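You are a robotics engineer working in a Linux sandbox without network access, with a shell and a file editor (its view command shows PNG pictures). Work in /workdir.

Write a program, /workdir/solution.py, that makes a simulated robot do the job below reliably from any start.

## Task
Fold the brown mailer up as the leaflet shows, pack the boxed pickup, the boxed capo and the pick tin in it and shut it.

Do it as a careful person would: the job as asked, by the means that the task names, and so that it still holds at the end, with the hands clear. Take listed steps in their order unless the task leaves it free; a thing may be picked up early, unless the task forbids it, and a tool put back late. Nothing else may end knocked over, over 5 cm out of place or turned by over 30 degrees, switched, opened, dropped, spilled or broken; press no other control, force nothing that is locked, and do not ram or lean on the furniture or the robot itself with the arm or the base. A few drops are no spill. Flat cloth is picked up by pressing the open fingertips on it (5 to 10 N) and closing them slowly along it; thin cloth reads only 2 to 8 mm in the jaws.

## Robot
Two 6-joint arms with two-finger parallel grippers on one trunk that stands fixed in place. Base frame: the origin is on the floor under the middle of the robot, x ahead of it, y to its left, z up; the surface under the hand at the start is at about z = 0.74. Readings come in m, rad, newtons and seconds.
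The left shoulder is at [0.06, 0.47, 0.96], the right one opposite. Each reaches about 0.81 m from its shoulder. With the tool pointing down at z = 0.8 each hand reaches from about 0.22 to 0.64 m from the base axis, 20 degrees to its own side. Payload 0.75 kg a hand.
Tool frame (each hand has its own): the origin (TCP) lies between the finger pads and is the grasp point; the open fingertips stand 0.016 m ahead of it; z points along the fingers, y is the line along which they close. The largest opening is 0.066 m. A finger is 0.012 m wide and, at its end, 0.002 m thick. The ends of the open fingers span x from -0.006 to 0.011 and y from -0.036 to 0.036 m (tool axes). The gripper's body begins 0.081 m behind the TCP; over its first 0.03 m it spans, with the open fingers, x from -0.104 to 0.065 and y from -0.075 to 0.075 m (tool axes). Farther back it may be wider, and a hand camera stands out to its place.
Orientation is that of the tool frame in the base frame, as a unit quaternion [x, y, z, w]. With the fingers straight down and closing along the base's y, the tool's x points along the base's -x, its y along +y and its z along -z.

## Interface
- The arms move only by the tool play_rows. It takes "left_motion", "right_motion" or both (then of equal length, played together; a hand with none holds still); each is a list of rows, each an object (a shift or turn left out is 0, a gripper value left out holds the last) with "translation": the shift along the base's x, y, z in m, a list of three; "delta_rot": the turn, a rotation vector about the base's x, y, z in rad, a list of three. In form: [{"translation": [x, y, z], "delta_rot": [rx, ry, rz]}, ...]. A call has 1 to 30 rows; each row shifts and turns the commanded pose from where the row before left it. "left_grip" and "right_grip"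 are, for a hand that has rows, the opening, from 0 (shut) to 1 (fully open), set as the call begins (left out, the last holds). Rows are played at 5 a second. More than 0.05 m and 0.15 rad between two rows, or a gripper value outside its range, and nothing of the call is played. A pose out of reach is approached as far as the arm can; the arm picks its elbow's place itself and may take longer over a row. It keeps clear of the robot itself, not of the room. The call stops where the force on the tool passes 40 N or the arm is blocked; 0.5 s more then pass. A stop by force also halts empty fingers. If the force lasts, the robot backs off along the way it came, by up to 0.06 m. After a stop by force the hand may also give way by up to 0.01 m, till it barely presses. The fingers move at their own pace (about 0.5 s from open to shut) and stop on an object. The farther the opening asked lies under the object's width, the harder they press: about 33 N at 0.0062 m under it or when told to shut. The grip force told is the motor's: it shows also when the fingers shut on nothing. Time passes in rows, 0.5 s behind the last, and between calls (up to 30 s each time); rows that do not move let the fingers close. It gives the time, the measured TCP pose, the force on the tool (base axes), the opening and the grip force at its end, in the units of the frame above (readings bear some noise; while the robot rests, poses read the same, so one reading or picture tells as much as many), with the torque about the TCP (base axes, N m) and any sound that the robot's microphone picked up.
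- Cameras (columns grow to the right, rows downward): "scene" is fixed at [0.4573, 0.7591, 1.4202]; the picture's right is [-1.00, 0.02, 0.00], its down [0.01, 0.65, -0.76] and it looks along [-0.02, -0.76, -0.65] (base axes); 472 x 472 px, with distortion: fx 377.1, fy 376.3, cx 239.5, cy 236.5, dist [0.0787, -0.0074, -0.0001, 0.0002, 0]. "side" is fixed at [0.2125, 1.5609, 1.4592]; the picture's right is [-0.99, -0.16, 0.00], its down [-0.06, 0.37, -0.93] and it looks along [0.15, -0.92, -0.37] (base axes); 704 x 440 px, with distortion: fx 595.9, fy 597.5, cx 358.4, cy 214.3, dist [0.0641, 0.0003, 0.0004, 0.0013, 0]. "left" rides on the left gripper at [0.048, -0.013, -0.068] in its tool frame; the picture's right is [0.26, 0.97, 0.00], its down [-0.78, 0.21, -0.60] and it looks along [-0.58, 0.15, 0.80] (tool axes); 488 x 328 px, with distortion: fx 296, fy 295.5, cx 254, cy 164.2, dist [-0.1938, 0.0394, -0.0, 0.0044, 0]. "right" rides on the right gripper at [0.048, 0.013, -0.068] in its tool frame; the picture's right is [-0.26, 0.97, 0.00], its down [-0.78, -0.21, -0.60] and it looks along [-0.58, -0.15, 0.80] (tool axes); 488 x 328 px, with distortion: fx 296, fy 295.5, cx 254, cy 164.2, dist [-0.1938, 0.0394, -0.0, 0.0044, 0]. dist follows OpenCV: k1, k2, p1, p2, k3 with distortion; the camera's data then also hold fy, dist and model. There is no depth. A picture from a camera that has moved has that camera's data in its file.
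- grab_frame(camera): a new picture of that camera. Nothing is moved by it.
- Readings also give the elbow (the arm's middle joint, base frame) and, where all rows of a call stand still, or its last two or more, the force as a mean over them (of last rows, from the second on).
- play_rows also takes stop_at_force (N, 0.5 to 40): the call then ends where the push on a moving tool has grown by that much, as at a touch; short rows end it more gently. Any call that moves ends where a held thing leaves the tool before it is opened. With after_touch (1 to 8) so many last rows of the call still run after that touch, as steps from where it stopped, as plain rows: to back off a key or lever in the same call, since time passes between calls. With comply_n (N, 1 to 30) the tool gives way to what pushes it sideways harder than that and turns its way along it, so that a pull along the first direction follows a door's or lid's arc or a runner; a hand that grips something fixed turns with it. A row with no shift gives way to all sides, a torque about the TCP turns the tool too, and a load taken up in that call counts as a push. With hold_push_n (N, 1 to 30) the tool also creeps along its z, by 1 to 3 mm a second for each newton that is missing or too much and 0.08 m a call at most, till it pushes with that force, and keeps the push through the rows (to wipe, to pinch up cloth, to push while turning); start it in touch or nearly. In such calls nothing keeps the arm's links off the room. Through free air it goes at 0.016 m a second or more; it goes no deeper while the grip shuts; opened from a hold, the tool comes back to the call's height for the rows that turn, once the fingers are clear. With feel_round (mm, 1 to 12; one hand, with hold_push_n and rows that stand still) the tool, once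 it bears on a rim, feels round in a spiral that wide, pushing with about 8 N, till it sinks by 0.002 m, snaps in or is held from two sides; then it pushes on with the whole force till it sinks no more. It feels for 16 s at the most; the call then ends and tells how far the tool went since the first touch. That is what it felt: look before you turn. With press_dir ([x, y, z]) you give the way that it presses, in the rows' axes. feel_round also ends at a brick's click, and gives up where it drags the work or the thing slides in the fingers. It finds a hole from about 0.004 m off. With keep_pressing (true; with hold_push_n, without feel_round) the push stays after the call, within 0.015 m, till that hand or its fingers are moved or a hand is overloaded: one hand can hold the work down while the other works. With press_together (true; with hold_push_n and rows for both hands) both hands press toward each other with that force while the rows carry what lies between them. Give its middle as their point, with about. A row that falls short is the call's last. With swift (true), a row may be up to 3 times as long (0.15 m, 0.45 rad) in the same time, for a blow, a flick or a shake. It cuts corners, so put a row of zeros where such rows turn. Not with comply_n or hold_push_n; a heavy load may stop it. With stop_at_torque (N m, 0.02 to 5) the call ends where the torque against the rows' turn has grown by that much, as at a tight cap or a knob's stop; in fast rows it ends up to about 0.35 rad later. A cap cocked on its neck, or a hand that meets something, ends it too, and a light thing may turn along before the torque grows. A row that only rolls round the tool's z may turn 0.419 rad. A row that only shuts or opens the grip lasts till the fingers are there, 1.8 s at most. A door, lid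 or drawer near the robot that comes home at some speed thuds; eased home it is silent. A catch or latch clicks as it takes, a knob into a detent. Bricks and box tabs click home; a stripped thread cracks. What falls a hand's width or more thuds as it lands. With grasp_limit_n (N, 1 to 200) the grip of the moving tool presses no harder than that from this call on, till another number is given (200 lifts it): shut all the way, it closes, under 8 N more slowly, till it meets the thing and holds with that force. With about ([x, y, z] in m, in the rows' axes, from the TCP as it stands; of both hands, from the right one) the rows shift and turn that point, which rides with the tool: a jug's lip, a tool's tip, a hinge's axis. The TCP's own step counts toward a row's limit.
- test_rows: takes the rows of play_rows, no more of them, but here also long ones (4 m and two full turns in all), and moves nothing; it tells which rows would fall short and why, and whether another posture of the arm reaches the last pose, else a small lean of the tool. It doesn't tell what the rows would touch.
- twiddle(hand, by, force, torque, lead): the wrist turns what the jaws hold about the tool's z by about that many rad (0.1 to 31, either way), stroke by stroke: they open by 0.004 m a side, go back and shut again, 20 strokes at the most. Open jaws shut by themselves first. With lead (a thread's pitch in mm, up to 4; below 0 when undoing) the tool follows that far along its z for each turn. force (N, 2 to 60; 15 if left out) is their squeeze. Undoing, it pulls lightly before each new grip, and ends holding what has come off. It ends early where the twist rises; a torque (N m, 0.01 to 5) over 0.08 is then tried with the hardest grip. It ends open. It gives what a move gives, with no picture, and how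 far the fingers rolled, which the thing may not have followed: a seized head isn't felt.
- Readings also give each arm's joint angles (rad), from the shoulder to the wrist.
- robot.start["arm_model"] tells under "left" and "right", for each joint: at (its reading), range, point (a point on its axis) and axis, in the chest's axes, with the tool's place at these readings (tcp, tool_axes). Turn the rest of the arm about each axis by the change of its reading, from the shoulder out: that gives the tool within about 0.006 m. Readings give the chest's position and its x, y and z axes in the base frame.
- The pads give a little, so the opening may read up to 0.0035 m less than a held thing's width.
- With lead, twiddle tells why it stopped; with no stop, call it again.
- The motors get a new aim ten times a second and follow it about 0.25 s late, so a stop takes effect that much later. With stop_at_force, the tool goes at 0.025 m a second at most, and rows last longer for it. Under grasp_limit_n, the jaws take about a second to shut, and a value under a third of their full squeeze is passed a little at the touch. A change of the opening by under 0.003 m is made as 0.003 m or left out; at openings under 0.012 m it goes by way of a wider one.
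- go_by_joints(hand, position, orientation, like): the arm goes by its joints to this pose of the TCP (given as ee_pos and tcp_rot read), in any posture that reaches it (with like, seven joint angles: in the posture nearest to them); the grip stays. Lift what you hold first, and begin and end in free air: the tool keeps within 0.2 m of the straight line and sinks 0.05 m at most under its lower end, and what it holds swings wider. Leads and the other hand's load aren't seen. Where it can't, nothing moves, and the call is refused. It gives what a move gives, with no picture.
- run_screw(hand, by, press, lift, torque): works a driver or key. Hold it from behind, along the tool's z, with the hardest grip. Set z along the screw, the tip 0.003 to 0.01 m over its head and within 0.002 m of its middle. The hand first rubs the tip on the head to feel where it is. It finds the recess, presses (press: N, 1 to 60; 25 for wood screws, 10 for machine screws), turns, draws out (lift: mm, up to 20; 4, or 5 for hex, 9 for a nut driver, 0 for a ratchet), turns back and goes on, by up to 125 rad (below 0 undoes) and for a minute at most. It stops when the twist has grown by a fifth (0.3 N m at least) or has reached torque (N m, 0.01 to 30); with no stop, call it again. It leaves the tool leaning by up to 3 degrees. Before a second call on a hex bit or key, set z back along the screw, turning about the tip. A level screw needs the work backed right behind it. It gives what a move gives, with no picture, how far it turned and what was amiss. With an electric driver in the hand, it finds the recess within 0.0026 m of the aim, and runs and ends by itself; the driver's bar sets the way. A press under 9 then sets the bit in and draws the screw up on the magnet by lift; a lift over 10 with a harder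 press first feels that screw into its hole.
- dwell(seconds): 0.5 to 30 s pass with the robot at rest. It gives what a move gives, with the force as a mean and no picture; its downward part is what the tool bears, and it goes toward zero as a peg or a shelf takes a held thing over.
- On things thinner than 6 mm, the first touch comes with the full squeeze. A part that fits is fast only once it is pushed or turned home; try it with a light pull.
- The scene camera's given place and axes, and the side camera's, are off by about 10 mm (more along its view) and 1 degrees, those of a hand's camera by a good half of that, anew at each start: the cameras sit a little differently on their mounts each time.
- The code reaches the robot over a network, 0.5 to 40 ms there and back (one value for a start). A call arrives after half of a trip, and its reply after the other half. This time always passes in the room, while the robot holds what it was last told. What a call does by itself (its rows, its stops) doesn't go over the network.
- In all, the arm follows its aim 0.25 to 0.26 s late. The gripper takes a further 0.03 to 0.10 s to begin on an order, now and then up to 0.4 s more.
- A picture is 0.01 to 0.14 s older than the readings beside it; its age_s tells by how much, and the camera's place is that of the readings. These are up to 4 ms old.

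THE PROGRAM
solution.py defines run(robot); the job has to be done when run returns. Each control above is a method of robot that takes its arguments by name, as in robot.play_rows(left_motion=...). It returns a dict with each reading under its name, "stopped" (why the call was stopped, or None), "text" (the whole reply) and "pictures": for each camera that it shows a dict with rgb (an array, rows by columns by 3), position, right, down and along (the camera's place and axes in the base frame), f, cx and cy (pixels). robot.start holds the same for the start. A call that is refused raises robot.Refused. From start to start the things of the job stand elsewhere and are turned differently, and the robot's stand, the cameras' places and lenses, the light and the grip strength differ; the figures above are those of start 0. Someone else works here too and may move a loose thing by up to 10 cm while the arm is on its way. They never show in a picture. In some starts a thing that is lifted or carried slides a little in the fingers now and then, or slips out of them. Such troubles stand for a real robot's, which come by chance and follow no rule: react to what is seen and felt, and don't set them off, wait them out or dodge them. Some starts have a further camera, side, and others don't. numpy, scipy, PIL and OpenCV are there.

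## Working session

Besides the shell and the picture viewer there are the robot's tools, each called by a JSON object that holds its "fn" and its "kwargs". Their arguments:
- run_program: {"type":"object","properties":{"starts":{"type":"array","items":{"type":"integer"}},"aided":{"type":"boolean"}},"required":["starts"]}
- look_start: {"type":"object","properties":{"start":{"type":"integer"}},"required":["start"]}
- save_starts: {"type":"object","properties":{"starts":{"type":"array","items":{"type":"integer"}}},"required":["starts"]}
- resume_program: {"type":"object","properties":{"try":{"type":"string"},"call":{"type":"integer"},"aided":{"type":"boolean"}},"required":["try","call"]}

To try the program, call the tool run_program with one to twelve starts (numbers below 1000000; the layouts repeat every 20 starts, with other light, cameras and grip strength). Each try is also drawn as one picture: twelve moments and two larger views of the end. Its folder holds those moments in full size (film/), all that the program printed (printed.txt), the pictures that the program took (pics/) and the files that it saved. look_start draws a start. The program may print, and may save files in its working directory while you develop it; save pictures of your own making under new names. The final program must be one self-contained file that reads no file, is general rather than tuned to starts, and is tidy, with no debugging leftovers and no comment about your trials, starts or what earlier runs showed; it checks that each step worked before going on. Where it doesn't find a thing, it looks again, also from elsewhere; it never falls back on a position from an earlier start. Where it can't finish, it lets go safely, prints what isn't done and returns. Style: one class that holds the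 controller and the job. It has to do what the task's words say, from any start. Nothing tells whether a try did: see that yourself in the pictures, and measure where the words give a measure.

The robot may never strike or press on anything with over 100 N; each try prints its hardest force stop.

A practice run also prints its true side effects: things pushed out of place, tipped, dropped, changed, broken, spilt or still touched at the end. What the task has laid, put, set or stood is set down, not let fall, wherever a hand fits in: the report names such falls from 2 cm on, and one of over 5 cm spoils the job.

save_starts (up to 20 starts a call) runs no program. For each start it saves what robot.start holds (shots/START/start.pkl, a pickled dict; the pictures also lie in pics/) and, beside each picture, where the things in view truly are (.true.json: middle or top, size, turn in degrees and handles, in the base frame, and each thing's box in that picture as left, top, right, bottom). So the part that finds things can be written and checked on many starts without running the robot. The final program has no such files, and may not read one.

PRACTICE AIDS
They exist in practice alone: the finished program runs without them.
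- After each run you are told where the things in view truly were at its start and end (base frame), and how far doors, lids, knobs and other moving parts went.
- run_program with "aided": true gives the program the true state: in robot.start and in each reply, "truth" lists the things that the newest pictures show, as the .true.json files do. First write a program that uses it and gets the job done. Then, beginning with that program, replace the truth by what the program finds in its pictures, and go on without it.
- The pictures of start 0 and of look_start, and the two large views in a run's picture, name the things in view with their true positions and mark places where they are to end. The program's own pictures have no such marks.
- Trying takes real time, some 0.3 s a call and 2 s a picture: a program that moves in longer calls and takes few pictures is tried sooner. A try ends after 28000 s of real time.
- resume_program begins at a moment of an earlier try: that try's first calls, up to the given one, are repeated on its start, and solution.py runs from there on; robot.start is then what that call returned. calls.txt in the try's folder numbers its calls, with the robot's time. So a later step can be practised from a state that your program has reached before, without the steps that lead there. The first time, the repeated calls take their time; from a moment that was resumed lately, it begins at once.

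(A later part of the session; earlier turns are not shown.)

```bash
cd /workdir && ls dev runs && wc -l dev/*.py && cat dev/base.py dev/ctl.py
```

```text
dev:
base.py
ctl.py
dry.py
e1.py
e2.py
e3.py
e4.py
e5.py
e6.py
e7.py
e8.py
e9.py
f1.py
flatfit.py
kin0.py
ops.py
sheet.py
trace.py
vis0.py

runs:
002_start0
003_start13
004_start13
004_start33
005_start33
006_start33
007_start33
008_start33
009_start33
009_start4
010_start33
011_start33
012_start33
013_start33
014_start33
015_start33
016_start33
017_start0
017_start14
017_start6
018_start0
018_start14
018_start6
019_start6
020_start33
   79 dev/base.py
   79 dev/ctl.py
   38 dev/dry.py
   19 dev/e1.py
   17 dev/e2.py
   29 dev/e3.py
   25 dev/e4.py
   25 dev/e5.py
   24 dev/e6.py
   27 dev/e7.py
   29 dev/e8.py
   29 dev/e9.py
   21 dev/f1.py
   80 dev/flatfit.py
   24 dev/kin0.py
   84 dev/ops.py
   19 dev/sheet.py
   19 dev/trace.py
   24 dev/vis0.py
  691 total
import numpy as np, cv2, time, pickle
from scipy.spatial.transform import Rotation as Rot
np.set_printoptions(precision=4,suppress=True,linewidth=200)
def unit(v):
    v=np.array(v,float); return v/np.linalg.norm(v)
def tool(z, x):
    z=unit(z);x=np.array(x,float);x=unit(x-z*(x@z))
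    return np.c_[x,np.cross(z,x),z]
def rv(v): return Rot.from_rotvec(v).as_matrix()
def logR(R): return Rot.from_matrix(R).as_rotvec()
IDX=[0,1,3,4,5,6]
class Arm:
    def __init__(s,m,chest=np.array([0,0.0002,0.9601])):
        s.at=np.array(m['at'])[IDX];s.pt=np.array(m['point'])[IDX]+chest;s.ax=np.array(m['axis'])[IDX];s.ax/=np.linalg.norm(s.ax,axis=1)[:,None]
        s.rng=np.array(m['range'])[IDX];s.tcp=np.array(m['tcp'])+chest;s.R0=Rot.from_matrix(np.array(m['tool_axes']).T).as_matrix()
    def fk(s,q,jac=False):
        R=np.eye(3);t=np.zeros(3);P=[];A=[]
        for a,p,d in zip(s.ax,s.pt,q-s.at):
            P.append(R@p+t);A.append(R@a)
            Q=rv(a*d);t=R@(p-Q@p)+t;R=R@Q
        p=R@s.tcp+t
        if jac:
            A=np.array(A);return p,R@s.R0,np.vstack([np.cross(A,p-np.array(P)).T,A.T]),np.array(P)
        return p,R@s.R0
    def ik(s,p,R,q):
        q=q.copy()
        for i in range(30):
            a,B,J,_=s.fk(q,True);e=np.r_[p-a,Rot.from_matrix(R@B.T).as_rotvec()]
            if np.abs(e).max()<1e-6:break
            d=np.linalg.solve(J.T@J+1e-6*np.eye(6),J.T@e);q+=d/max(1,np.abs(d).max()/.3)
        return q
class Dev:
    def __init__(s,robot):
        s.r=robot; s.cmd={}; s.arm={h:Arm(robot.start['arm_model'][h]) for h in('left','right')}; s.last=robot.start; s.truth={}; s.log=[]; s.note(robot.start); s.n=0
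    def note(s,r):
        if 'left_ee_pos' in r: s.last=r
        for t in r.get('truth',[]) or []: s.truth[t['name']]=t
        s.log.append({k:v for k,v in r.items() if k not in('pictures','text')}); s.log[-1]['cmd']=dict(s.cmd)
        return r
    def pose(s,h):
        return np.array(s.last[h+'_ee_pos']),Rot.from_quat(s.last[h+'_tcp_rot']).as_matrix()
    def rows(s,p,R,way,step,turn):
        out=[]
        for q,Q in way:
            q=np.array(q,float);Q=R if Q is None else Q
            w=logR(Q@R.T);n=max(1,int(np.ceil(max(np.linalg.norm(q-p)/step,np.linalg.norm(w)/turn))))
            out+=[{'translation':list((q-p)/n),'delta_rot':list(w/n)}]*n
            p,R=q,Q
        return out
    def play(s,h,rows,grip=None,**k):
        for i in range(0,len(rows),30):
            a={h+'_motion':rows[i:i+30]}
            if grip is not None:a[h+'_grip']=grip
            if h in s.cmd:
                p,R=s.cmd[h]
                for w in rows[i:i+30]: p=p+w['translation'];R=rv(w['delta_rot'])@R
                s.cmd[h]=(p,R)
            r=s.note(s.r.play_rows(**a,**k))
            if r['stopped']: print('STOP',h,r['stopped'][:90]);s.cmd[h]=s.pose(h);break
        return r
    def move(s,h,way,grip=None,step=0.03,turn=0.12,**k):
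        return s.play(h,s.rows(*s.cmd.get(h,s.pose(h)),way,step,turn),grip,**k)
    def by(s,h,d,n=1,w=(0,0,0),**k):
        return s.play(h,[{'translation':list(np.array(d)/n),'delta_rot':list(np.array(w)/n)}]*n,**k)
    def go(s,h,p,R,**k):
        try:
            r=s.r.go_by_joints(hand=h,position=list(p),orientation=list(Rot.from_matrix(R).as_quat()),**k); s.cmd[h]=(np.array(p,float),R); return s.note(r)
        except s.r.Refused as e: print('REF',e)
    def pic(s,c):
        r=s.note(s.r.grab_frame(camera=c)); p=r['pictures'][c]
        s.log[-1]['pic']=(c,p); return p
    def show(s,h,tag=''):
        print(tag,h,np.array(s.last[h+'_ee_pos']),'F',s.last[h+'_contact_force'],'w',s.last[h+'_gripper_width'])
    def save(s): pickle.dump(s.log,open('log.pkl','wb'))
    def box(s):
        m=s.truth['brown mailer'];a=np.radians(m['yaw'])
        return np.r_[m['centre'][:2],0.74],rv([0,0,a])
    def angles(s):
        return {k[13:]:t['now'] for k,t in s.truth.items() if 'now' in t}
TIP=np.array([0.0025,0,0.016])
STIFF=np.array([75,265,227,14,37,14.])
BIAS={'left':np.array([-1.2,0,1,1,0,-1.3])/1e3,'right':np.array([1.2,0,-1,1,0,-1.3])/1e3}
Z={'translation':[0,0,0],'delta_rot':[0,0,0]}
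class Ctl(Dev):
    def setup(s,dq):
        s.dq={h:np.radians(v) for h,v in dq.items()};s.bias={h:BIAS[h].copy() for h in dq};s.push={h:np.zeros(3) for h in dq};s.off={h:TIP for h in dq};s.side={};s.goal={};s.ref={}
        for h,sg in(('left',1),('right',-1)):
            s.go(h,[0.33,0.3*sg,0.95],tool([0,0,-1],[-1,0,0]));s.sync(h)
    def sync(s,h):
        q=s.q(h);s.push[h]=np.zeros(3);sag,band,_=s.model(h,q);s.goal[h]=s.tip(h);s.ref[h]=q
        s.side[h]=np.clip((s.arm[h].ik(*s.cmd[h],q)-q-sag)/band,-1,1)
    def q(s,h): return s.arm[h].ik(*s.pose(h),np.array(s.last[h+'_joint angles'])[IDX])
    def tip(s,h):
        p,R=s.arm[h].fk(s.q(h)+s.dq[h]);return p+R@s.off[h],R
    def use(s,h,off):
        p,R=s.goal[h];s.goal[h]=(p+R@(off-s.off[h]),R);s.off[h]=np.array(off)
    def model(s,h,q):
        t,T,J,P=s.arm[h].fk(q,True);g=np.cross(J[3:].T,t-.1*T[:,2]-P)[:,2]
        return g*np.array([0,.042,.021,.07,.055,0])+s.bias[h],np.array([.0028,.03*abs(g[1]),.0073,.0027,.0034,.003]),np.cross(J[3:].T,t+T@s.off[h]-P)
    def plan(s,h,way,step,turn,least=1):
        tip=s.off[h];A=s.arm[h];p,R=s.goal[h];f=s.push[h];q=s.q(h);c=s.cmd[h];rows=[];side=s.side[h].copy();ref=s.ref[h]
        for w in way:
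            a,B,F=(list(w)+[None]*2)[:3]
            a=p if a is None else np.array(a,float);B=R if B is None else B;F=f if F is None else np.array(F,float)
            w=logR(B@R.T);n=max(least,int(np.ceil(max(np.linalg.norm(a-p)/step,np.linalg.norm(w)/turn,np.linalg.norm(F-f)/3))))
            for u in np.arange(1,n+1)/n:
                T=rv(w*u)@R;t=p+u*(a-p)-T@tip
                qn=A.ik(t,T,q+s.dq[h])
                if np.linalg.norm(A.fk(qn)[0]-t)>1e-3 or (qn<A.rng[:,0]).any() or (qn>A.rng[:,1]).any():raise Exception(f'UNREACH {h} {t} {qn}')
                q=qn-s.dq[h];sag,band,Jt=s.model(h,q);new=q+Jt@(f+u*(F-f))/STIFF
                side=np.clip(side+(new-ref)/0.0012,-1,1);ref=new
                cn=A.fk(ref+sag+band*side)
                dp=cn[0]-c[0];dw=logR(cn[1]@c[1].T);m=int(max(np.linalg.norm(dp)/.049,np.linalg.norm(dw)/.148))+1
                rows+=[{'translation':list(dp/m),'delta_rot':list(dw/m)}]*m;c=cn
            p,R,f=a,B,F
        s.side[h]=side;s.goal[h]=(p,R);s.push[h]=f;s.ref[h]=ref
        return rows
    def mv(s,h,way,grip=None,step=0.025,turn=0.1,fix=0,least=1,**k):
        r=s.play(h,s.plan(h,way,step,turn,least),grip,**k)
        if r['stopped']:s.sync(h)
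        for i in range(fix):
            if np.linalg.norm(s.tip(h)[0]-s.goal[h][0])<0.001:break
            q=s.q(h);e=s.ref[h]-q;sag,band,_=s.model(h,q)
            seen=s.arm[h].ik(*s.cmd[h],q)-q-sag
            s.side[h]=np.where(abs(e)>.0015,np.sign(e),s.side[h])
            s.bias[h]+=np.where(np.sign(e)==np.sign(seen),0.6*np.clip(seen-band*s.side[h],-.005,.005)*(abs(seen)>band),0)
            r=s.play(h,s.plan(h,[s.goal[h]],step,turn))
        return r
    def both(s,wl,wr,step=0.02,turn=0.1,least=1,**k):
        a=s.plan('left',wl,step,turn,least);b=s.plan('right',wr,step,turn,least)
        n=max(len(a),len(b));a+=[Z]*(n-len(a));b+=[Z]*(n-len(b))
        for i in range(0,n,30):
            for h,rows in(('left',a),('right',b)):
                p,R=s.cmd[h]
                for w in rows[i:i+30]: p=p+w['translation'];R=rv(w['delta_rot'])@R
                s.cmd[h]=(p,R)
            r=s.note(s.r.play_rows(left_motion=a[i:i+30],right_motion=b[i:i+30],**k))
            if r['stopped']:print('STOP',r['stopped'])
    def st(s,h,tag=''):
        o,M=s.box();p=s.tip(h)[0]
        print(tag,h[0],(M.T@(p-o)*1000).round(1),'err',(M.T@(p-s.goal[h][0])*1000).round(1),'F',(M.T@s.last[h+'_contact_force']).round(0))
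    def look(s,tag,*cams):
        seen={}
        for c in cams:
            s.pic(c);s.log[-1]['tag']=tag
            for t in s.log[-1].get('truth',[]):
                if 'now' in t:seen[''.join(w[0] for w in t['name'].split()[2:])]=t['now']
        m=s.truth['brown mailer']
        print(tag,m['centre'],m['yaw'],m['tilt'],' '.join(f'{k}={v:.0f}' for k,v in seen.items() if abs(v)>.5))
DQ33={'left':[.5,.3,-.4,-2.1,.5,.7],'right':[.3,0,-.1,-1.4,1.4,.6]}
def press(d,h,f,z):
    p,R=d.goal[h];p=np.r_[p[:2],z-.002];d.mv(h,[(p,R)],step=.003)
    for i in range(6):
        if d.tip(h)[0][2]-p[2]>.0018:break
        p=p-[0,0,.0015];d.mv(h,[(p,R)],step=.003)
    d.mv(h,[(np.r_[p[:2],d.tip(h)[0][2]],R,[0,0,-f])])
def unpress(d,h,up=.03):
    d.mv(h,[(None,None,[0,0,0]),(d.goal[h][0]+[0,0,up],None)],step=.01)
```

```bash
cd /workdir && cat dev/ops.py dev/f1.py && cat dev/e6.py dev/e8.py
```

```text
import sys
UP=np.array([0,0,1.]);rad=np.radians
SH={'left':np.array([.06,.47,.96]),'right':np.array([.06,-.47,.96])}
def cs(a):return np.cos(rad(a)),np.sin(rad(a))
class Ops(Ctl):
    def W(s,*p):return s.o+s.M@(np.array(p[0] if len(p)==1 else p,float)/1000)
    def L(s,p):return s.M.T@(p-s.o)*1000
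    def see(s,tag,*cams):
        s.look(tag,*cams);s.o,s.M=s.box()
    def solve(s,h,p,R):
        A=s.arm[h];t=p-R@s.off[h];v=t-.2*R[:,2]-SH[h]
        q=np.array([np.arctan2(v[1],v[0]),.4,1.,0,1.4,0]);B=A.fk(q)[1];q[5]=np.arctan2(B[:,1]@R[:,0],B[:,0]@R[:,0])*np.sign(A.ax[5]@A.R0[:,2])
        q=A.ik(t,R,q);q[5]=(q[5]+np.pi)%(2*np.pi)-np.pi
        return q if np.linalg.norm(A.fk(q)[0]-t)<5e-4 and (q>A.rng[:,0]+.05).all() and (q<A.rng[:,1]-.05).all() else None
    def face(s,h,p,z,y,roll=0):
        z=s.M@unit(z);y=s.M@np.array(y,float);best=None
        for g in(1,-1):
            R=tool(z,np.cross(g*y,z));q=s.solve(h,p,R)
            if q is not None and(best is None or abs(q[5]-roll)<best[0]):best=abs(q[5]-roll),R
        if best is None:raise Exception(f'NOFACE {h} {p} {z}')
        return best[1]
    def travel(s,h,p,R,top=.12,grip=None,fix=0):
        a,B=s.goal[h];z=max(.74+top,p[2]);a=np.r_[a[:2],max(a[2],z)];b=np.r_[p[:2],z]
        qa=s.solve(h,a,B);qb=s.solve(h,b,R)
        if qa is None or qb is None:raise Exception(f'NOTRAVEL {h} {a} {b} {qa} {qb}')
        way=[(a,B,[0,0,0])];n=int(np.abs(qb-qa).max()/.1)+1
        for u in np.arange(1,n+1)/n:
            T=s.arm[h].fk(qa+u*(qb-qa))[1];way.append((a+u*(b-a),T))
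        s.mv(h,way,step=.04,turn=.125);s.mv(h,[(p,R)],grip=grip,step=.03,fix=fix)
    def park(s,h):
        s.use(h,TIP);s.travel(h,np.array([.33,.33*np.sign(SH[h][1]),.93]),tool([0,0,-1],[-1,0,0]),top=.19)
    def lean(s,h,p,least=0):
        u=unit((p-SH[h])*[1,1,0]);r=np.linalg.norm((p-SH[h])[:2]);a=max(least,np.degrees(np.arcsin(np.clip((r-.56)/.2,0,.8))))
        return tool(u*np.sin(rad(a))-UP*np.cos(rad(a)),-u)
    def hold(s,h,x,y,f=8,R=None):
        s.use(h,TIP);R=s.lean(h,s.W(x,y,0),20) if R is None else R
        s.travel(h,s.W(x,y,12),R,grip=0,fix=1);press(s,h,f,.743)
    def lift(s,h,hinge,u,L,top,wait=0,w=0,r=46):
        u=np.array([*u,0.]);hinge=np.array([*hinge,0.]);push=lambda f,z=0:s.M@(-f*u-z*UP)
        R=s.face(h,s.W(hinge+u*(L+w)),-.22*u-UP,u)
        s.use(h,TIP+[0,-0.034*np.sign(R[2,1]),0])
        s.travel(h,s.W(hinge+u*(L+w+10)+UP*10),R,grip=1,fix=2)
        press(s,h,2,.74);z=s.goal[h][0][2]*1000-741
        def P(a,r,t=0):
            c,n=cs(a);C,N=cs(a/2);return s.W(hinge+u*(r*c+t*n+w*C)+UP*(z+1.5+r*n-t*c+w*N))
        s.mv(h,[(P(0,L+.5,.5),None,push(4,1))],step=.002);s.st(h,'in')
        s.mv(h,[(P(a,L+.5,1),None,push(5)) for a in(3,10,20,30)],step=.004)
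        s.mv(h,[(P(25,L+8),None,push(0)),(P(0,L+10)+UP*.002,)],step=.006)
        d=R[:,2]*.008
        s.mv(h,[(P(a,L+.5,1)+d,None,push(3 if a<45 else 0)) for a in(8,16,25,33,40,48,55,63,70)],step=.005);s.look('70',h)
        s.mv(h,[(P(a,r,2),) for a in np.linspace(78,top,10)],step=.008);s.look('top',h)
        if wait:s.note(s.r.dwell(seconds=wait))
        s.mv(h,[(P(a,r,2),) for a in np.linspace(top,75,6)]+[(P(75,r+10,4)+UP*.03,)],step=.012);s.look('free',h)
    def pinch(s,h,p,normal,z=(0,0,-1),roll=0,top=.12,grip=0):
        s.use(h,TIP);R=s.face(h,s.W(p),z,normal,roll);s.travel(h,s.W(p),R,top,grip=.6,fix=1);s.mv(h,[s.goal[h]],grip=grip,least=3)
    def release(s,h,grip=.5,up=.06):
        s.mv(h,[(None,None,[0,0,0])],grip=grip,least=2);p,R=s.goal[h];s.mv(h,[(p-R[:,2]*up,R)])
    def carry(s,h,x,y,yaw):
        p,R=s.goal[h];p=s.L(p);R=s.M.T@R;a=np.arctan2(s.M[1,0],s.M[0,0]);o=s.o.copy();way=[]
        for u in np.linspace(.1,1,10):
            s.o=o+u*(np.array([x,y,.74])-o);s.M=rv([0,0,a+u*(rad(yaw)-a)]);way.append((s.W(p),s.M@R))
        s.mv(h,way,step=.012,turn=.05)
    def swing(s,h,sx,top=148,wait=10):
        def P(a):c,n=cs(a);return np.array([sx*(100+44*c),-61.6+44*n,43])
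        s.pinch(h,P(0),(0,1,0),roll=-sx*1.3);R=s.goal[h][1];s.look('pinch',h)
        s.mv(h,[(s.W(P(a)),rv([0,0,sx*rad(a)])@R) for a in np.linspace(0,top,21)],turn=.13);s.look('top',h)
        s.note(s.r.dwell(seconds=wait))
        s.mv(h,[(s.W(P(a)),rv([0,0,sx*rad(a)])@R) for a in np.linspace(top,92,9)],turn=.13)
        s.release(h,.3);s.look('free',h)
    def check(s,name):
        s.note(s.r.dwell(seconds=.5));n=len(s.log)-1+s.n0
        pickle.dump({k:v for k,v in s.__dict__.items() if k not in('r','log')}|{'n0':n},open(f'ck_{name}.pkl','wb'));print('CHECK',name,n)
def run(robot):
    d=Ops.__new__(Ops);todo=STAGES
    if RESUME:
        sys.modules['__main__'].Arm=Arm;d.__dict__.update(pickle.load(open(f'/workdir/runs/{RESUME[0]}/ck_{RESUME[1]}.pkl','rb')));d.r=robot;d.log=[{}]
        d.arm={h:Arm(m) for h,m in d.models.items()}
        todo=STAGES[[f.__name__ for f in STAGES].index(RESUME[1])+1:]
    else:
        d.__init__(robot);d.n0=0;d.models=robot.start['arm_model'];d.setup(DQ33);d.o,d.M=d.box()
    try:
        for f in todo:
            f(d);A=d.arm;d.arm=None;d.check(f.__name__);d.arm=A
    finally:d.save()
def hooks(d):
    d.hold('right',140,0);d.see('held','scene')
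    d.lift('left',(-172.4,0),(-1,0),65.4,176,w=6.7);unpress(d,'right')
    d.pinch('left',(-178,0,50),(1,0,0));d.carry('left',.36,.10,-65);d.release('left');d.see('moved','scene')
    d.travel('right',d.W(240,0,100),d.goal['right'][1])
    d.hold('left',0,0);d.see('held','scene')
    d.lift('right',(172.4,0),(1,0),65.4,176,w=6.7);unpress(d,'left');d.park('right')
    d.pinch('left',(-178,0,50),(1,0,0));d.carry('left',.355,.07,-65);d.release('left');d.see('moved','scene')
def front(d):
    d.hold('right',70,100);d.see('held','scene')
    d.lift('left',(70,-61.6),(0,-1),69.1,152,10,r=50);unpress(d,'right')
    d.park('left');d.see('front','scene','side')
def backears(d):
    d.pinch('left',(-178,0,50),(1,0,0));d.carry('left',.31,.09,-100);d.release('left');d.see('moved','scene')
    d.hold('right',100,96);d.see('held','scene')
    d.lift('left',(-100,96),(-1,0),58.5,152,10,r=44);unpress(d,'right');d.park('right')
    d.hold('left',-20,96);d.see('held','scene')
    d.lift('right',(100,96),(1,0),58.5,152,10,r=44);unpress(d,'left');d.park('right');d.see('ears','scene','side')
def frontears(d):
    d.swing('left',-1);d.park('left');d.see('lfe','scene');d.swing('right',1);d.park('right');d.see('rfe','scene','side')
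STAGES=[hooks,front,backears,frontears];RESUME=None
def main(d):
    d.setup(DQ33)
    o,M=d.box();W=lambda *p:o+M@(np.array(p)/1000);T=lambda z,x:M@tool(z,x)
    d.mv('left',[(W(-100,0,60),T([0,0,-1],[0,-1,0])),(W(-100,0,12),None)],grip=0,fix=1)
    press(d,'left',6,.743);d.st('left')
    d.mv('left',[(d.goal['left'][0]+[.06,.04,0],rv([0,0,-.38])@d.goal['left'][1])],step=.005,turn=.03);d.st('left')
    unpress(d,'left');d.mv('left',[([.33,.3,.85],None)]);d.look('up','scene')
    o,M=d.box()
    Rr=T([-.5,0,-1],[-1,0,0])
    d.mv('right',[(W(60,0,60),Rr),(W(60,0,12),Rr)],grip=0,fix=1)
    press(d,'right',8,.743);d.st('right');d.look('hold','scene');o,M=d.box()
    Rl=T([.2,0,-1],[0,-1,0])
    d.use('left',TIP+[0,-0.034*np.sign(Rl[2,1]),0])
    d.mv('left',[(W(-251,0,80),Rl),(W(-251,0,10),Rl)],grip=1,fix=3);d.st('left')
    press(d,'left',2,.74);d.st('left');d.look('down','left')
    z=d.goal['left'][0][2]*1000-740
    d.mv('left',[(W(-245.5,0,z),None,M@[4,0,-1])],step=.002);d.st('left');d.look('in','left')
    d.mv('left',[(None,None,M@[3,0,0])]);d.st('left')
    for a in (8,20,40,60):
        a_=np.radians(a)
        d.mv('left',[(W(-180-65.5*np.cos(a_),0,z+65.5*np.sin(a_)),None,M@[3*np.cos(a_),0,-3*np.sin(a_)])],step=.003);d.st('left',a);d.look(a,'left')
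    d.look('top','side')
    d.mv('left',[(None,None,[0,0,0]),(W(-180-90*np.cos(a_),0,90*np.sin(a_)),Rl),(W(-260,0,90),Rl)],step=.005);d.look('free','left','scene')
    d.note(d.r.dwell(seconds=10));d.look('10s','left','side')
def main(d):
    d.setup(DQ33);d.look('s','scene','side')
    o,M=d.box();W=lambda *p:o+M@(np.array(p)/1000);T=lambda z,x:M@tool(z,x)
    p=W(125,91,0);u=unit((p-[.06,-.47,0])*[1,1,0]);Rr=tool(u*.6-[0,0,1],-u)
    d.mv('right',[(W(125,91,60),Rr),(W(125,91,12),Rr)],grip=0,fix=1)
    press(d,'right',8,.743)
    Rl=T([.22,0,-1],[0,-1,0])
    d.use('left',TIP+[0,-0.034*np.sign(Rl[2,1]),0])
    d.mv('left',[(W(-170,91,80),Rl),(W(-170,91,10),Rl)],grip=1,fix=2)
    press(d,'left',2,.74)
    z=d.goal['left'][0][2]*1000-741
    d.mv('left',[(W(-159,91,z+1),None,M@[4,0,-1])],step=.002);d.st('left')
    def P(a,r,t=0):
        a=np.radians(a);return W(-100-r*np.cos(a)-t*np.sin(a),91,z+1.5+r*np.sin(a)-t*np.cos(a))
    def look(tag):
        d.pic('left');print(tag,d.angles().get('left back ear'),end='; ')
    d.mv('left',[(P(a,59,1),None,M@[5,0,0]) for a in(3,10,20,30)],step=.004);look(30)
    d.mv('left',[(P(25,66),None,[0,0,0]),(W(-168,91,z+3),)],step=.006);look('free')
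    u=Rl[:,2]*.008
    d.mv('left',[(P(a,59,1)+u,None,M@[3 if a<45 else 0,0,0]) for a in (10,18,25,33,40,48,55,63,70)],step=.004);look(70)
    def sweep(top,wait=0):
        d.mv('left',[(P(a,46,2),) for a in np.linspace(70,top,8)],step=.006);look(top)
        if wait:d.note(d.r.dwell(seconds=wait))
        d.mv('left',[(P(a,46,2),) for a in np.linspace(top,60,8)]+[(P(45,70),)],step=.01);look('free')
        d.mv('left',[(P(30,70),),(P(40,50),)],step=.01)
    sweep(120);sweep(150);sweep(150);sweep(150,25);sweep(180)
    # push back with the finger's back
    d.mv('left',[(P(40,80),),(P(90,80),),(P(130,80),),(P(130,46),)]+[(P(a,46,-2),) for a in np.linspace(120,10,8)],step=.008);look('back')
    d.mv('left',[(P(a,46,-2),) for a in np.linspace(10,120,8)]+[(P(130,80),)],step=.01);look('free')
```

View /workdir/start0/pics/000_scene.png

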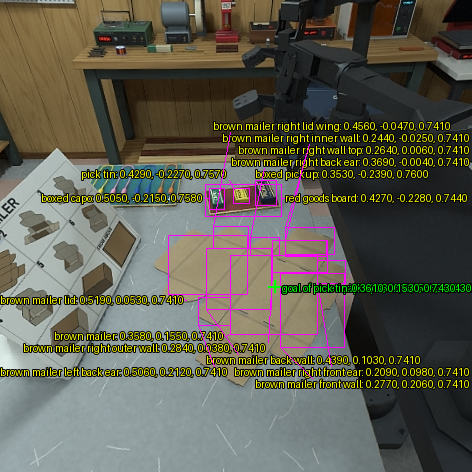

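```bash
cd /workdir && cat dev/trace.py dev/sheet.py dev/dry.py dev/vis0.py && cat runs/020_start33/printed.txt | head -60 && ls runs/020_start33 && python3 -c "
import json;d=json.load(open('shots/0/pics/000_scene.true.json'));print(json.dumps(d)[:5000])"
```

```text
import sys,glob,pickle
sys.argv+=[None]*3
exec(open('/workdir/dev/base.py').read())
np.set_printoptions(precision=1,suppress=True,linewidth=200)
DQ={'left':[.5,.3,-.4,-2.1,.5,.7],'right':[.3,0,-.1,-1.4,1.4,.6]}
run=sorted(glob.glob(f'/workdir/runs/{sys.argv[1]}*'))[0];L=pickle.load(open(run+'/log.pkl','rb'));h=sys.argv[2]
A=Arm(pickle.load(open('/workdir/shots/13/start.pkl','rb'))['arm_model'][h]) if 'arm_model' not in L[0] else Arm(L[0]['arm_model'][h])
a,b=map(int,sys.argv[3].split(':'));M=None
for i,l in enumerate(L):
    for t in l.get('truth',[]) or []:
        if t['name']=='brown mailer':o=np.r_[t['centre'][:2],.74];M=rv([0,0,np.radians(t['yaw'])])
    if not a<=i<b:continue
    if 'pic' in l:print(i,'pic',l.get('tag'),' '.join(f"{''.join(w[0] for w in t['name'].split()[2:])}={t['now']:.0f}" for t in l.get('truth',[]) if abs(t.get('now',0))>.6));continue
    if h+'_ee_pos' not in l:continue
    p=np.array(l[h+'_ee_pos']);R=Rot.from_quat(l[h+'_tcp_rot']).as_matrix();q=A.ik(p,R,np.array(l[h+'_joint angles'])[IDX]);P,Q=A.fk(q+np.radians(DQ[h]))
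    w=l[h+'_gripper_width'];tip=P+Q@[.0025,-(w/2+.001*(w>.02))*np.sign(Q[2,1]),.016]
    F=np.array(l[h+'_contact_force']);tw=np.array(l[h+'_wrist_torque'])+np.cross(R[:,2]*.2,F)
    qc=A.ik(*l['cmd'][h],q)
    print(i,M.T@(tip-o)*1000,'F',M.T@F,'lat',M.T@np.cross(tw,R[:,2])/.216,'e',((qc-q)*1000).round().astype(int),'w',round(w*1000))
import sys,pickle,cv2,numpy as np,glob
run=sorted(glob.glob(f'/workdir/runs/{sys.argv[1]}*'))[0]
L=pickle.load(open(run+'/log.pkl','rb'))
P=[(l.get('tag',''),)+l['pic'] for l in L if 'pic' in l]
sel=eval('P['+sys.argv[2]+']') if len(sys.argv)>2 and ':' in sys.argv[2] else [P[int(i)] for i in sys.argv[2].split(',')] if len(sys.argv)>2 and sys.argv[2][0].isdigit() else [p for p in P if len(sys.argv)<3 or p[1] in sys.argv[2]]
sys.path.insert(0,'/workdir/dev');from vis0 import proj
out=[];W,H=480,360
for tag,c,p in sel:
    im=p['rgb'][...,::-1]
    if c in('left','right'):im=cv2.resize(cv2.rotate(im,cv2.ROTATE_180),(W,322));im=np.vstack([im,np.zeros((H-322,W,3),np.uint8)])
    else:
        m=[t for l in L for t in l.get('truth',[]) if t['name']=='brown mailer'];ce=np.array(m[-1]['centre'] if m else [.36,.12,.74])+[0.03,0,.05]
        u=proj(p,ce);k=W/(0.62*p['f']/np.linalg.norm(ce-p['position']))
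        im=cv2.warpAffine(im,np.array([[k,0,W/2-k*u[0]],[0,k,H/2-k*u[1]]]),(W,H),flags=cv2.INTER_CUBIC)
    im=(255*(im/255.)**.75).astype(np.uint8);cv2.putText(im,f'{tag} {c}',(4,H-8),0,.6,(0,255,255),2);out.append(im)
n=min(4,len(out))
while len(out)%n:out.append(out[0]*0)
cv2.imwrite('/workdir/tmp/a.png',np.vstack([np.hstack(out[i:i+n]) for i in range(0,len(out),n)]))
print(len(P))
import sys,pickle,json,glob,numpy as np,runpy,os,io,contextlib
from scipy.spatial.transform import Rotation as Rot
class Fake:
    class Refused(Exception):pass
    def __init__(s,n,G):
        s.start=pickle.load(open(f'/workdir/shots/{n%20}/start.pkl','rb'));T={}
        for f in glob.glob(f'/workdir/shots/{n%20}/pics/*.true.json'):
            for t in json.load(open(f))['things']:T[t['name']]=t
        s.truth=list(T.values());s.start['truth']=s.truth;s.st={k:v for k,v in s.start.items() if k not in('pictures','arm_model')};s.st['stopped']=None
        s.A={h:G['Arm'](s.start['arm_model'][h]) for h in('left','right')};s.n=0
    def set(s,h,p,R):
        s.D=None
        IDX=[0,1,3,4,5,6];q=np.array(s.st[h+'_joint angles']);q[IDX]=s.A[h].ik(p,R,q[IDX])
        s.st[h+'_ee_pos']=list(p);s.st[h+'_tcp_rot']=list(Rot.from_matrix(R).as_quat());s.st[h+'_joint angles']=list(q)
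    def play_rows(s,**k):
        for h in('left','right'):
            rows=k.get(h+'_motion') or [];assert len(rows)<=30
            for r in rows:
                assert np.linalg.norm(r['translation'])<=.05 and np.linalg.norm(r['delta_rot'])<=.15,r
                s.set(h,np.array(s.st[h+'_ee_pos'])+r['translation'],Rot.from_rotvec(r['delta_rot']).as_matrix()@Rot.from_quat(s.st[h+'_tcp_rot']).as_matrix())
        s.n+=1;return dict(s.st)
    def go_by_joints(s,hand,position,orientation,**k):
        s.set(hand,np.array(position),Rot.from_quat(orientation).as_matrix());return dict(s.st)
    def grab_frame(s,camera):return {'pictures':{camera:s.start['pictures'][camera]},'truth':s.truth}
    def dwell(s,seconds):return dict(s.st)
os.chdir('/workdir/tmp')
for n in sys.argv[1:]:
    G=runpy.run_path('/workdir/solution.py');F=Fake(int(n),G)
    if 'Ops' in G:
        c=G['Ops'].carry
        def carry(d,h,x,y,yaw,c=c):
            c(d,h,x,y,yaw);m=[t for t in F.truth if t['name']=='brown mailer'][0];m['centre']=[x,y,.741];m['yaw']=yaw
        G['Ops'].carry=carry
    try:
        with contextlib.redirect_stdout(io.StringIO()):G['run'](F)
        print(n,'ok',F.n)
    except Exception as e:
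        import traceback;tb=traceback.extract_tb(e.__traceback__);print(n,repr(e),[(t.lineno,t.line[:80]) for t in tb if t.name not in('<module>','run','mv','plan')])
import numpy as np,cv2,pickle,json,glob
from scipy.spatial.transform import Rotation as Rot
np.set_printoptions(precision=4,suppress=True,linewidth=200)
def rv(v): return Rot.from_rotvec(v).as_matrix()
def campose(p): 
    R=np.c_[p['right'],p['down'],p['along']];U,S,V=np.linalg.svd(R);return np.array(p['position']),U@V
def proj(p,P,pose=None):
    c,R=pose or campose(p)
    Q=(P-c)@R; z=np.maximum(Q[...,2],1e-3);x=Q[...,0]/z;y=Q[...,1]/z
    k1,k2,p1,p2,k3=p['dist'];r=x*x+y*y;g=1+k1*r+k2*r*r+k3*r**3
    u=p['f']*(x*g+2*p1*x*y+p2*(r+2*x*x))+p['cx'];v=p['fy']*(y*g+p1*(r+2*y*y)+2*p2*x*y)+p['cy']
    bad=(Q[...,2]<1e-2)|(r>2.5)
    return np.stack([np.where(bad,-999,u),np.where(bad,-999,v)],-1)
def rect(p,o,M,res=0.001,pose=None,ext=(-.27,.27,-.15,.33)):
    X,Y=np.meshgrid(np.arange(ext[0],ext[1],res),np.arange(ext[3],ext[2],-res))
    P=np.stack([X,Y,X*0+0.003],-1)@M.T+o
    uv=proj(p,P,pose).astype(np.float32)
    return cv2.remap(p['rgb'],uv[...,0],uv[...,1],cv2.INTER_CUBIC)
def shot(s):
    d=pickle.load(open(f'shots/{s}/start.pkl','rb'));T={}
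    for f in glob.glob(f'shots/{s}/pics/*.true.json'):
        for t in json.load(open(f))['things']: T[t['name']]=t
    m=T['brown mailer']
    return d,T,np.r_[m['centre'][:2],.74],rv([0,0,np.radians(m['yaw'])])
held [0.318, 0.037, 0.741] -68.0 0 
in l [-245.9    2.3    1.4] err [-0.4  1.   0.4] F [-18.  -3.  20.]
70 [0.318, 0.034, 0.741] -68.0 0 lwt=1 liw=1
top [0.318, 0.034, 0.741] -68.0 0 lwt=1 liw=1
free [0.318, 0.034, 0.741] -68.0 0 lwt=1 liw=1
moved [0.318, 0.034, 0.742] -68.0 0 liw=1 lwt=1
held [0.319, 0.033, 0.741] -68.0 0 
in r [247.   -0.3   1.3] err [ 0.7 -0.8  0. ] F [  9. -10.  10.]
70 [0.317, 0.037, 0.741] -68.0 0 row=1 lwt=1
top [0.317, 0.037, 0.741] -68.0 0 row=1 lwt=1
STOP right stopped in row 7 (right hand): the force on the tool passed its limit at 40 N (the reading
free [0.316, 0.036, 0.742] -68.0 0 lwt=1
STOP right stopped in row 7 (right hand): the force on the tool passed its limit at 40 N (the reading
moved [0.316, 0.036, 0.742] -68.0 0 lwt=1 liw=1
CHECK hooks 67
held [0.315, 0.033, 0.741] -68.0 0 lwt=1 liw=1
in l [  54.8 -112.7  286. ] err [ -8.7  21.3 137.1] F [ 6. -1.  1.]
Traceback (most recent call last):
  File "solution.py", line 241, in run
    f(d);A=d.arm;d.arm=None;d.check(f.__name__);d.arm=A
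    ~^^^
  File "solution.py", line 253, in front
    d.lift('left',(70,-61.6),(0,-1),69.1,152,10,r=50);unpress(d,'right')
    ~~~~~~^^^^^^^^^^^^^^^^^^^^^^^^^^^^^^^^^^^^^^^^^^^
  File "solution.py", line 208, in lift
    s.mv(h,[(P(a,L+.5,1)+d,None,push(3 if a<45 else 0)) for a in(8,16,25,33,40,48,55,63,70)],step=.005);s.look('70',h)
    ~~~~^^^^^^^^^^^^^^^^^^^^^^^^^^^^^^^^^^^^^^^^^^^^^^^^^^^^^^^^^^^^^^^^^^^^^^^^^^^^^^^^^^^^^^^^^^^^^^^
  File "solution.py", line 119, in mv
    r=s.play(h,s.plan(h,way,step,turn,least),grip,**k)
               ~~~~~~^^^^^^^^^^^^^^^^^^^^^^^
  File "solution.py", line 109, in plan
    if np.linalg.norm(A.fk(qn)[0]-t)>1e-3 or (qn<A.rng[:,0]).any() or (qn>A.rng[:,1]).any():raise Exception(f'UNREACH {h} {t} {qn}')
                                                                                            ^^^^^^^^^^^^^^^^^^^^^^^^^^^^^^^^^^^^^^^^
Exception: UNREACH left [ 0.2765 -0.0608  0.961 ] [ 1.2584  1.0717  0.1447 -0.2304  1.9329 -0.0101]
calls.txt
ck_hooks.pkl
film
film.png
log.pkl
pics
printed.txt
solution.py
{"time_s": 0.0, "things": [{"name": "brown mailer", "centre": [0.358, 0.155, 0.741], "size": [0.206, 0.123, 0.003], "yaw": -122.0, "tilt": 0, "foot_top_z": [0.74, 0.743], "box": [230, 255, 317, 334]}, {"name": "boxed pickup", "centre": [0.353, -0.239, 0.76], "size": [0.1, 0.045, 0.022], "yaw": -81.0, "tilt": 0, "foot_top_z": [0.749, 0.771], "box": [255, 180, 276, 205]}, {"name": "brown mailer inside", "top": [0.361, 0.153, 0.743], "size": [0.162, 0.096], "yaw": -122.0}, {"name": "boxed capo", "centre": [0.505, -0.215, 0.758], "size": [0.085, 0.036, 0.018], "yaw": -81.0, "tilt": 0, "foot_top_z": [0.749, 0.767], "box": [209, 188, 224, 209]}, {"name": "pick tin", "centre": [0.429, -0.227, 0.757], "size": [0.06, 0.042, 0.016], "yaw": -81.0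, "tilt": 0, "foot_top_z": [0.749, 0.765], "box": [233, 188, 249, 203]}, {"name": "brown mailer right outer wall", "centre": [0.284, 0.038, 0.741], "moves": "turns", "axis": [-0.85, 0.53, 0.0], "pivot": [0.302, 0.067, 0.741], "now": 0.0, "shut_open": [90.0, 0.0], "box": [272, 240, 327, 272]}, {"name": "brown mailer right back ear", "centre": [0.369, -0.004, 0.741], "handles": [[0.354, -0.02, 0.741]], "moves": "turns", "axis": [-0.85, 0.53, 0.0], "pivot": [0.386, 0.019, 0.741], "now": 0.0, "shut_open": [90.0, 0.0], "box": [250, 237, 279, 255]}, {"name": "brown mailer right wall top", "centre": [0.264, 0.006, 0.741], "moves": "turns", "axis": [-0.85, 0.53, 0.0], "pivot": [0.266, 0.009, 0.741], "now": 0.0, "shut_open": [90.0, 0.0], "box": [285, 240, 326, 256]}, {"name": "brown mailer back wall", "centre": [0.439, 0.103, 0.741], "moves": "turns", "axis": [-0.53, -0.85, 0.0], "pivot": [0.41, 0.122, 0.741], "now": -0.0, "shut_open": [90.0, 0.0], "box": [206, 248, 271, 309]}, {"name": "brown mailer right front ear", "centre": [0.209, 0.098, 0.741], "handles": [[0.201, 0.077, 0.741]], "moves": "turns", "axis": [-0.85, 0.53, 0.0], "pivot": [0.222, 0.122, 0.741], "now": -0.0, "shut_open": [90.0, 0.0], "box": [317, 260, 345, 283]}, {"name": "brown mailer right inner wall", "centre": [0.244, -0.025, 0.741], "handles": [[0.23, -0.048, 0.741]], "moves": "turns", "axis": [-0.85, 0.53, 0.0], "pivot": [0.262, 0.003, 0.741], "now": 0.0, "shut_open": [90.0, 0.0], "box": [285, 227, 334, 254]}, {"name": "brown mailer front wall", "centre": [0.277, 0.206, 0.741], "moves": "turns", "axis": [0.53, 0.85, 0.0], "pivot": [0.306, 0.188, 0.741], "now": 0.0, "shut_open": [90.0, 0.0], "box": [280, 273, 344, 347]}, {"name": "red goods board", "centre": [0.427, -0.228, 0.744], "size": [0.13, 0.22, 0.009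], "yaw": -81.0, "tilt": 0, "foot_top_z": [0.74, 0.749], "box": [205, 184, 281, 216]}, {"name": "brown mailer right lid wing", "centre": [0.456, -0.047, 0.741], "handles": [[0.452, -0.076, 0.741]], "moves": "turns", "axis": [-0.85, 0.53, 0.0], "pivot": [0.468, -0.024, 0.741], "now": 0.0, "shut_open": [90.0, 0.0], "box": [213, 226, 248, 248]}, {"name": "brown mailer lid", "centre": [0.519, 0.053, 0.741], "moves": "turns", "axis": [-0.53, -0.85, 0.0], "pivot": [0.468, 0.085, 0.741], "now": -0.0, "shut_open": [90.0, 0.0], "box": [168, 235, 247, 294]}, {"name": "brown mailer left back ear", "centre": [0.506, 0.212, 0.741], "handles": [[0.514, 0.232, 0.741]], "moves": "turns", "axis": [0.85, -0.53, 0.0], "pivot": [0.493, 0.187, 0.741], "now": 0.0, "shut_open": [90.0, 0.0], "box": [198, 297, 230, 325]}]}
```

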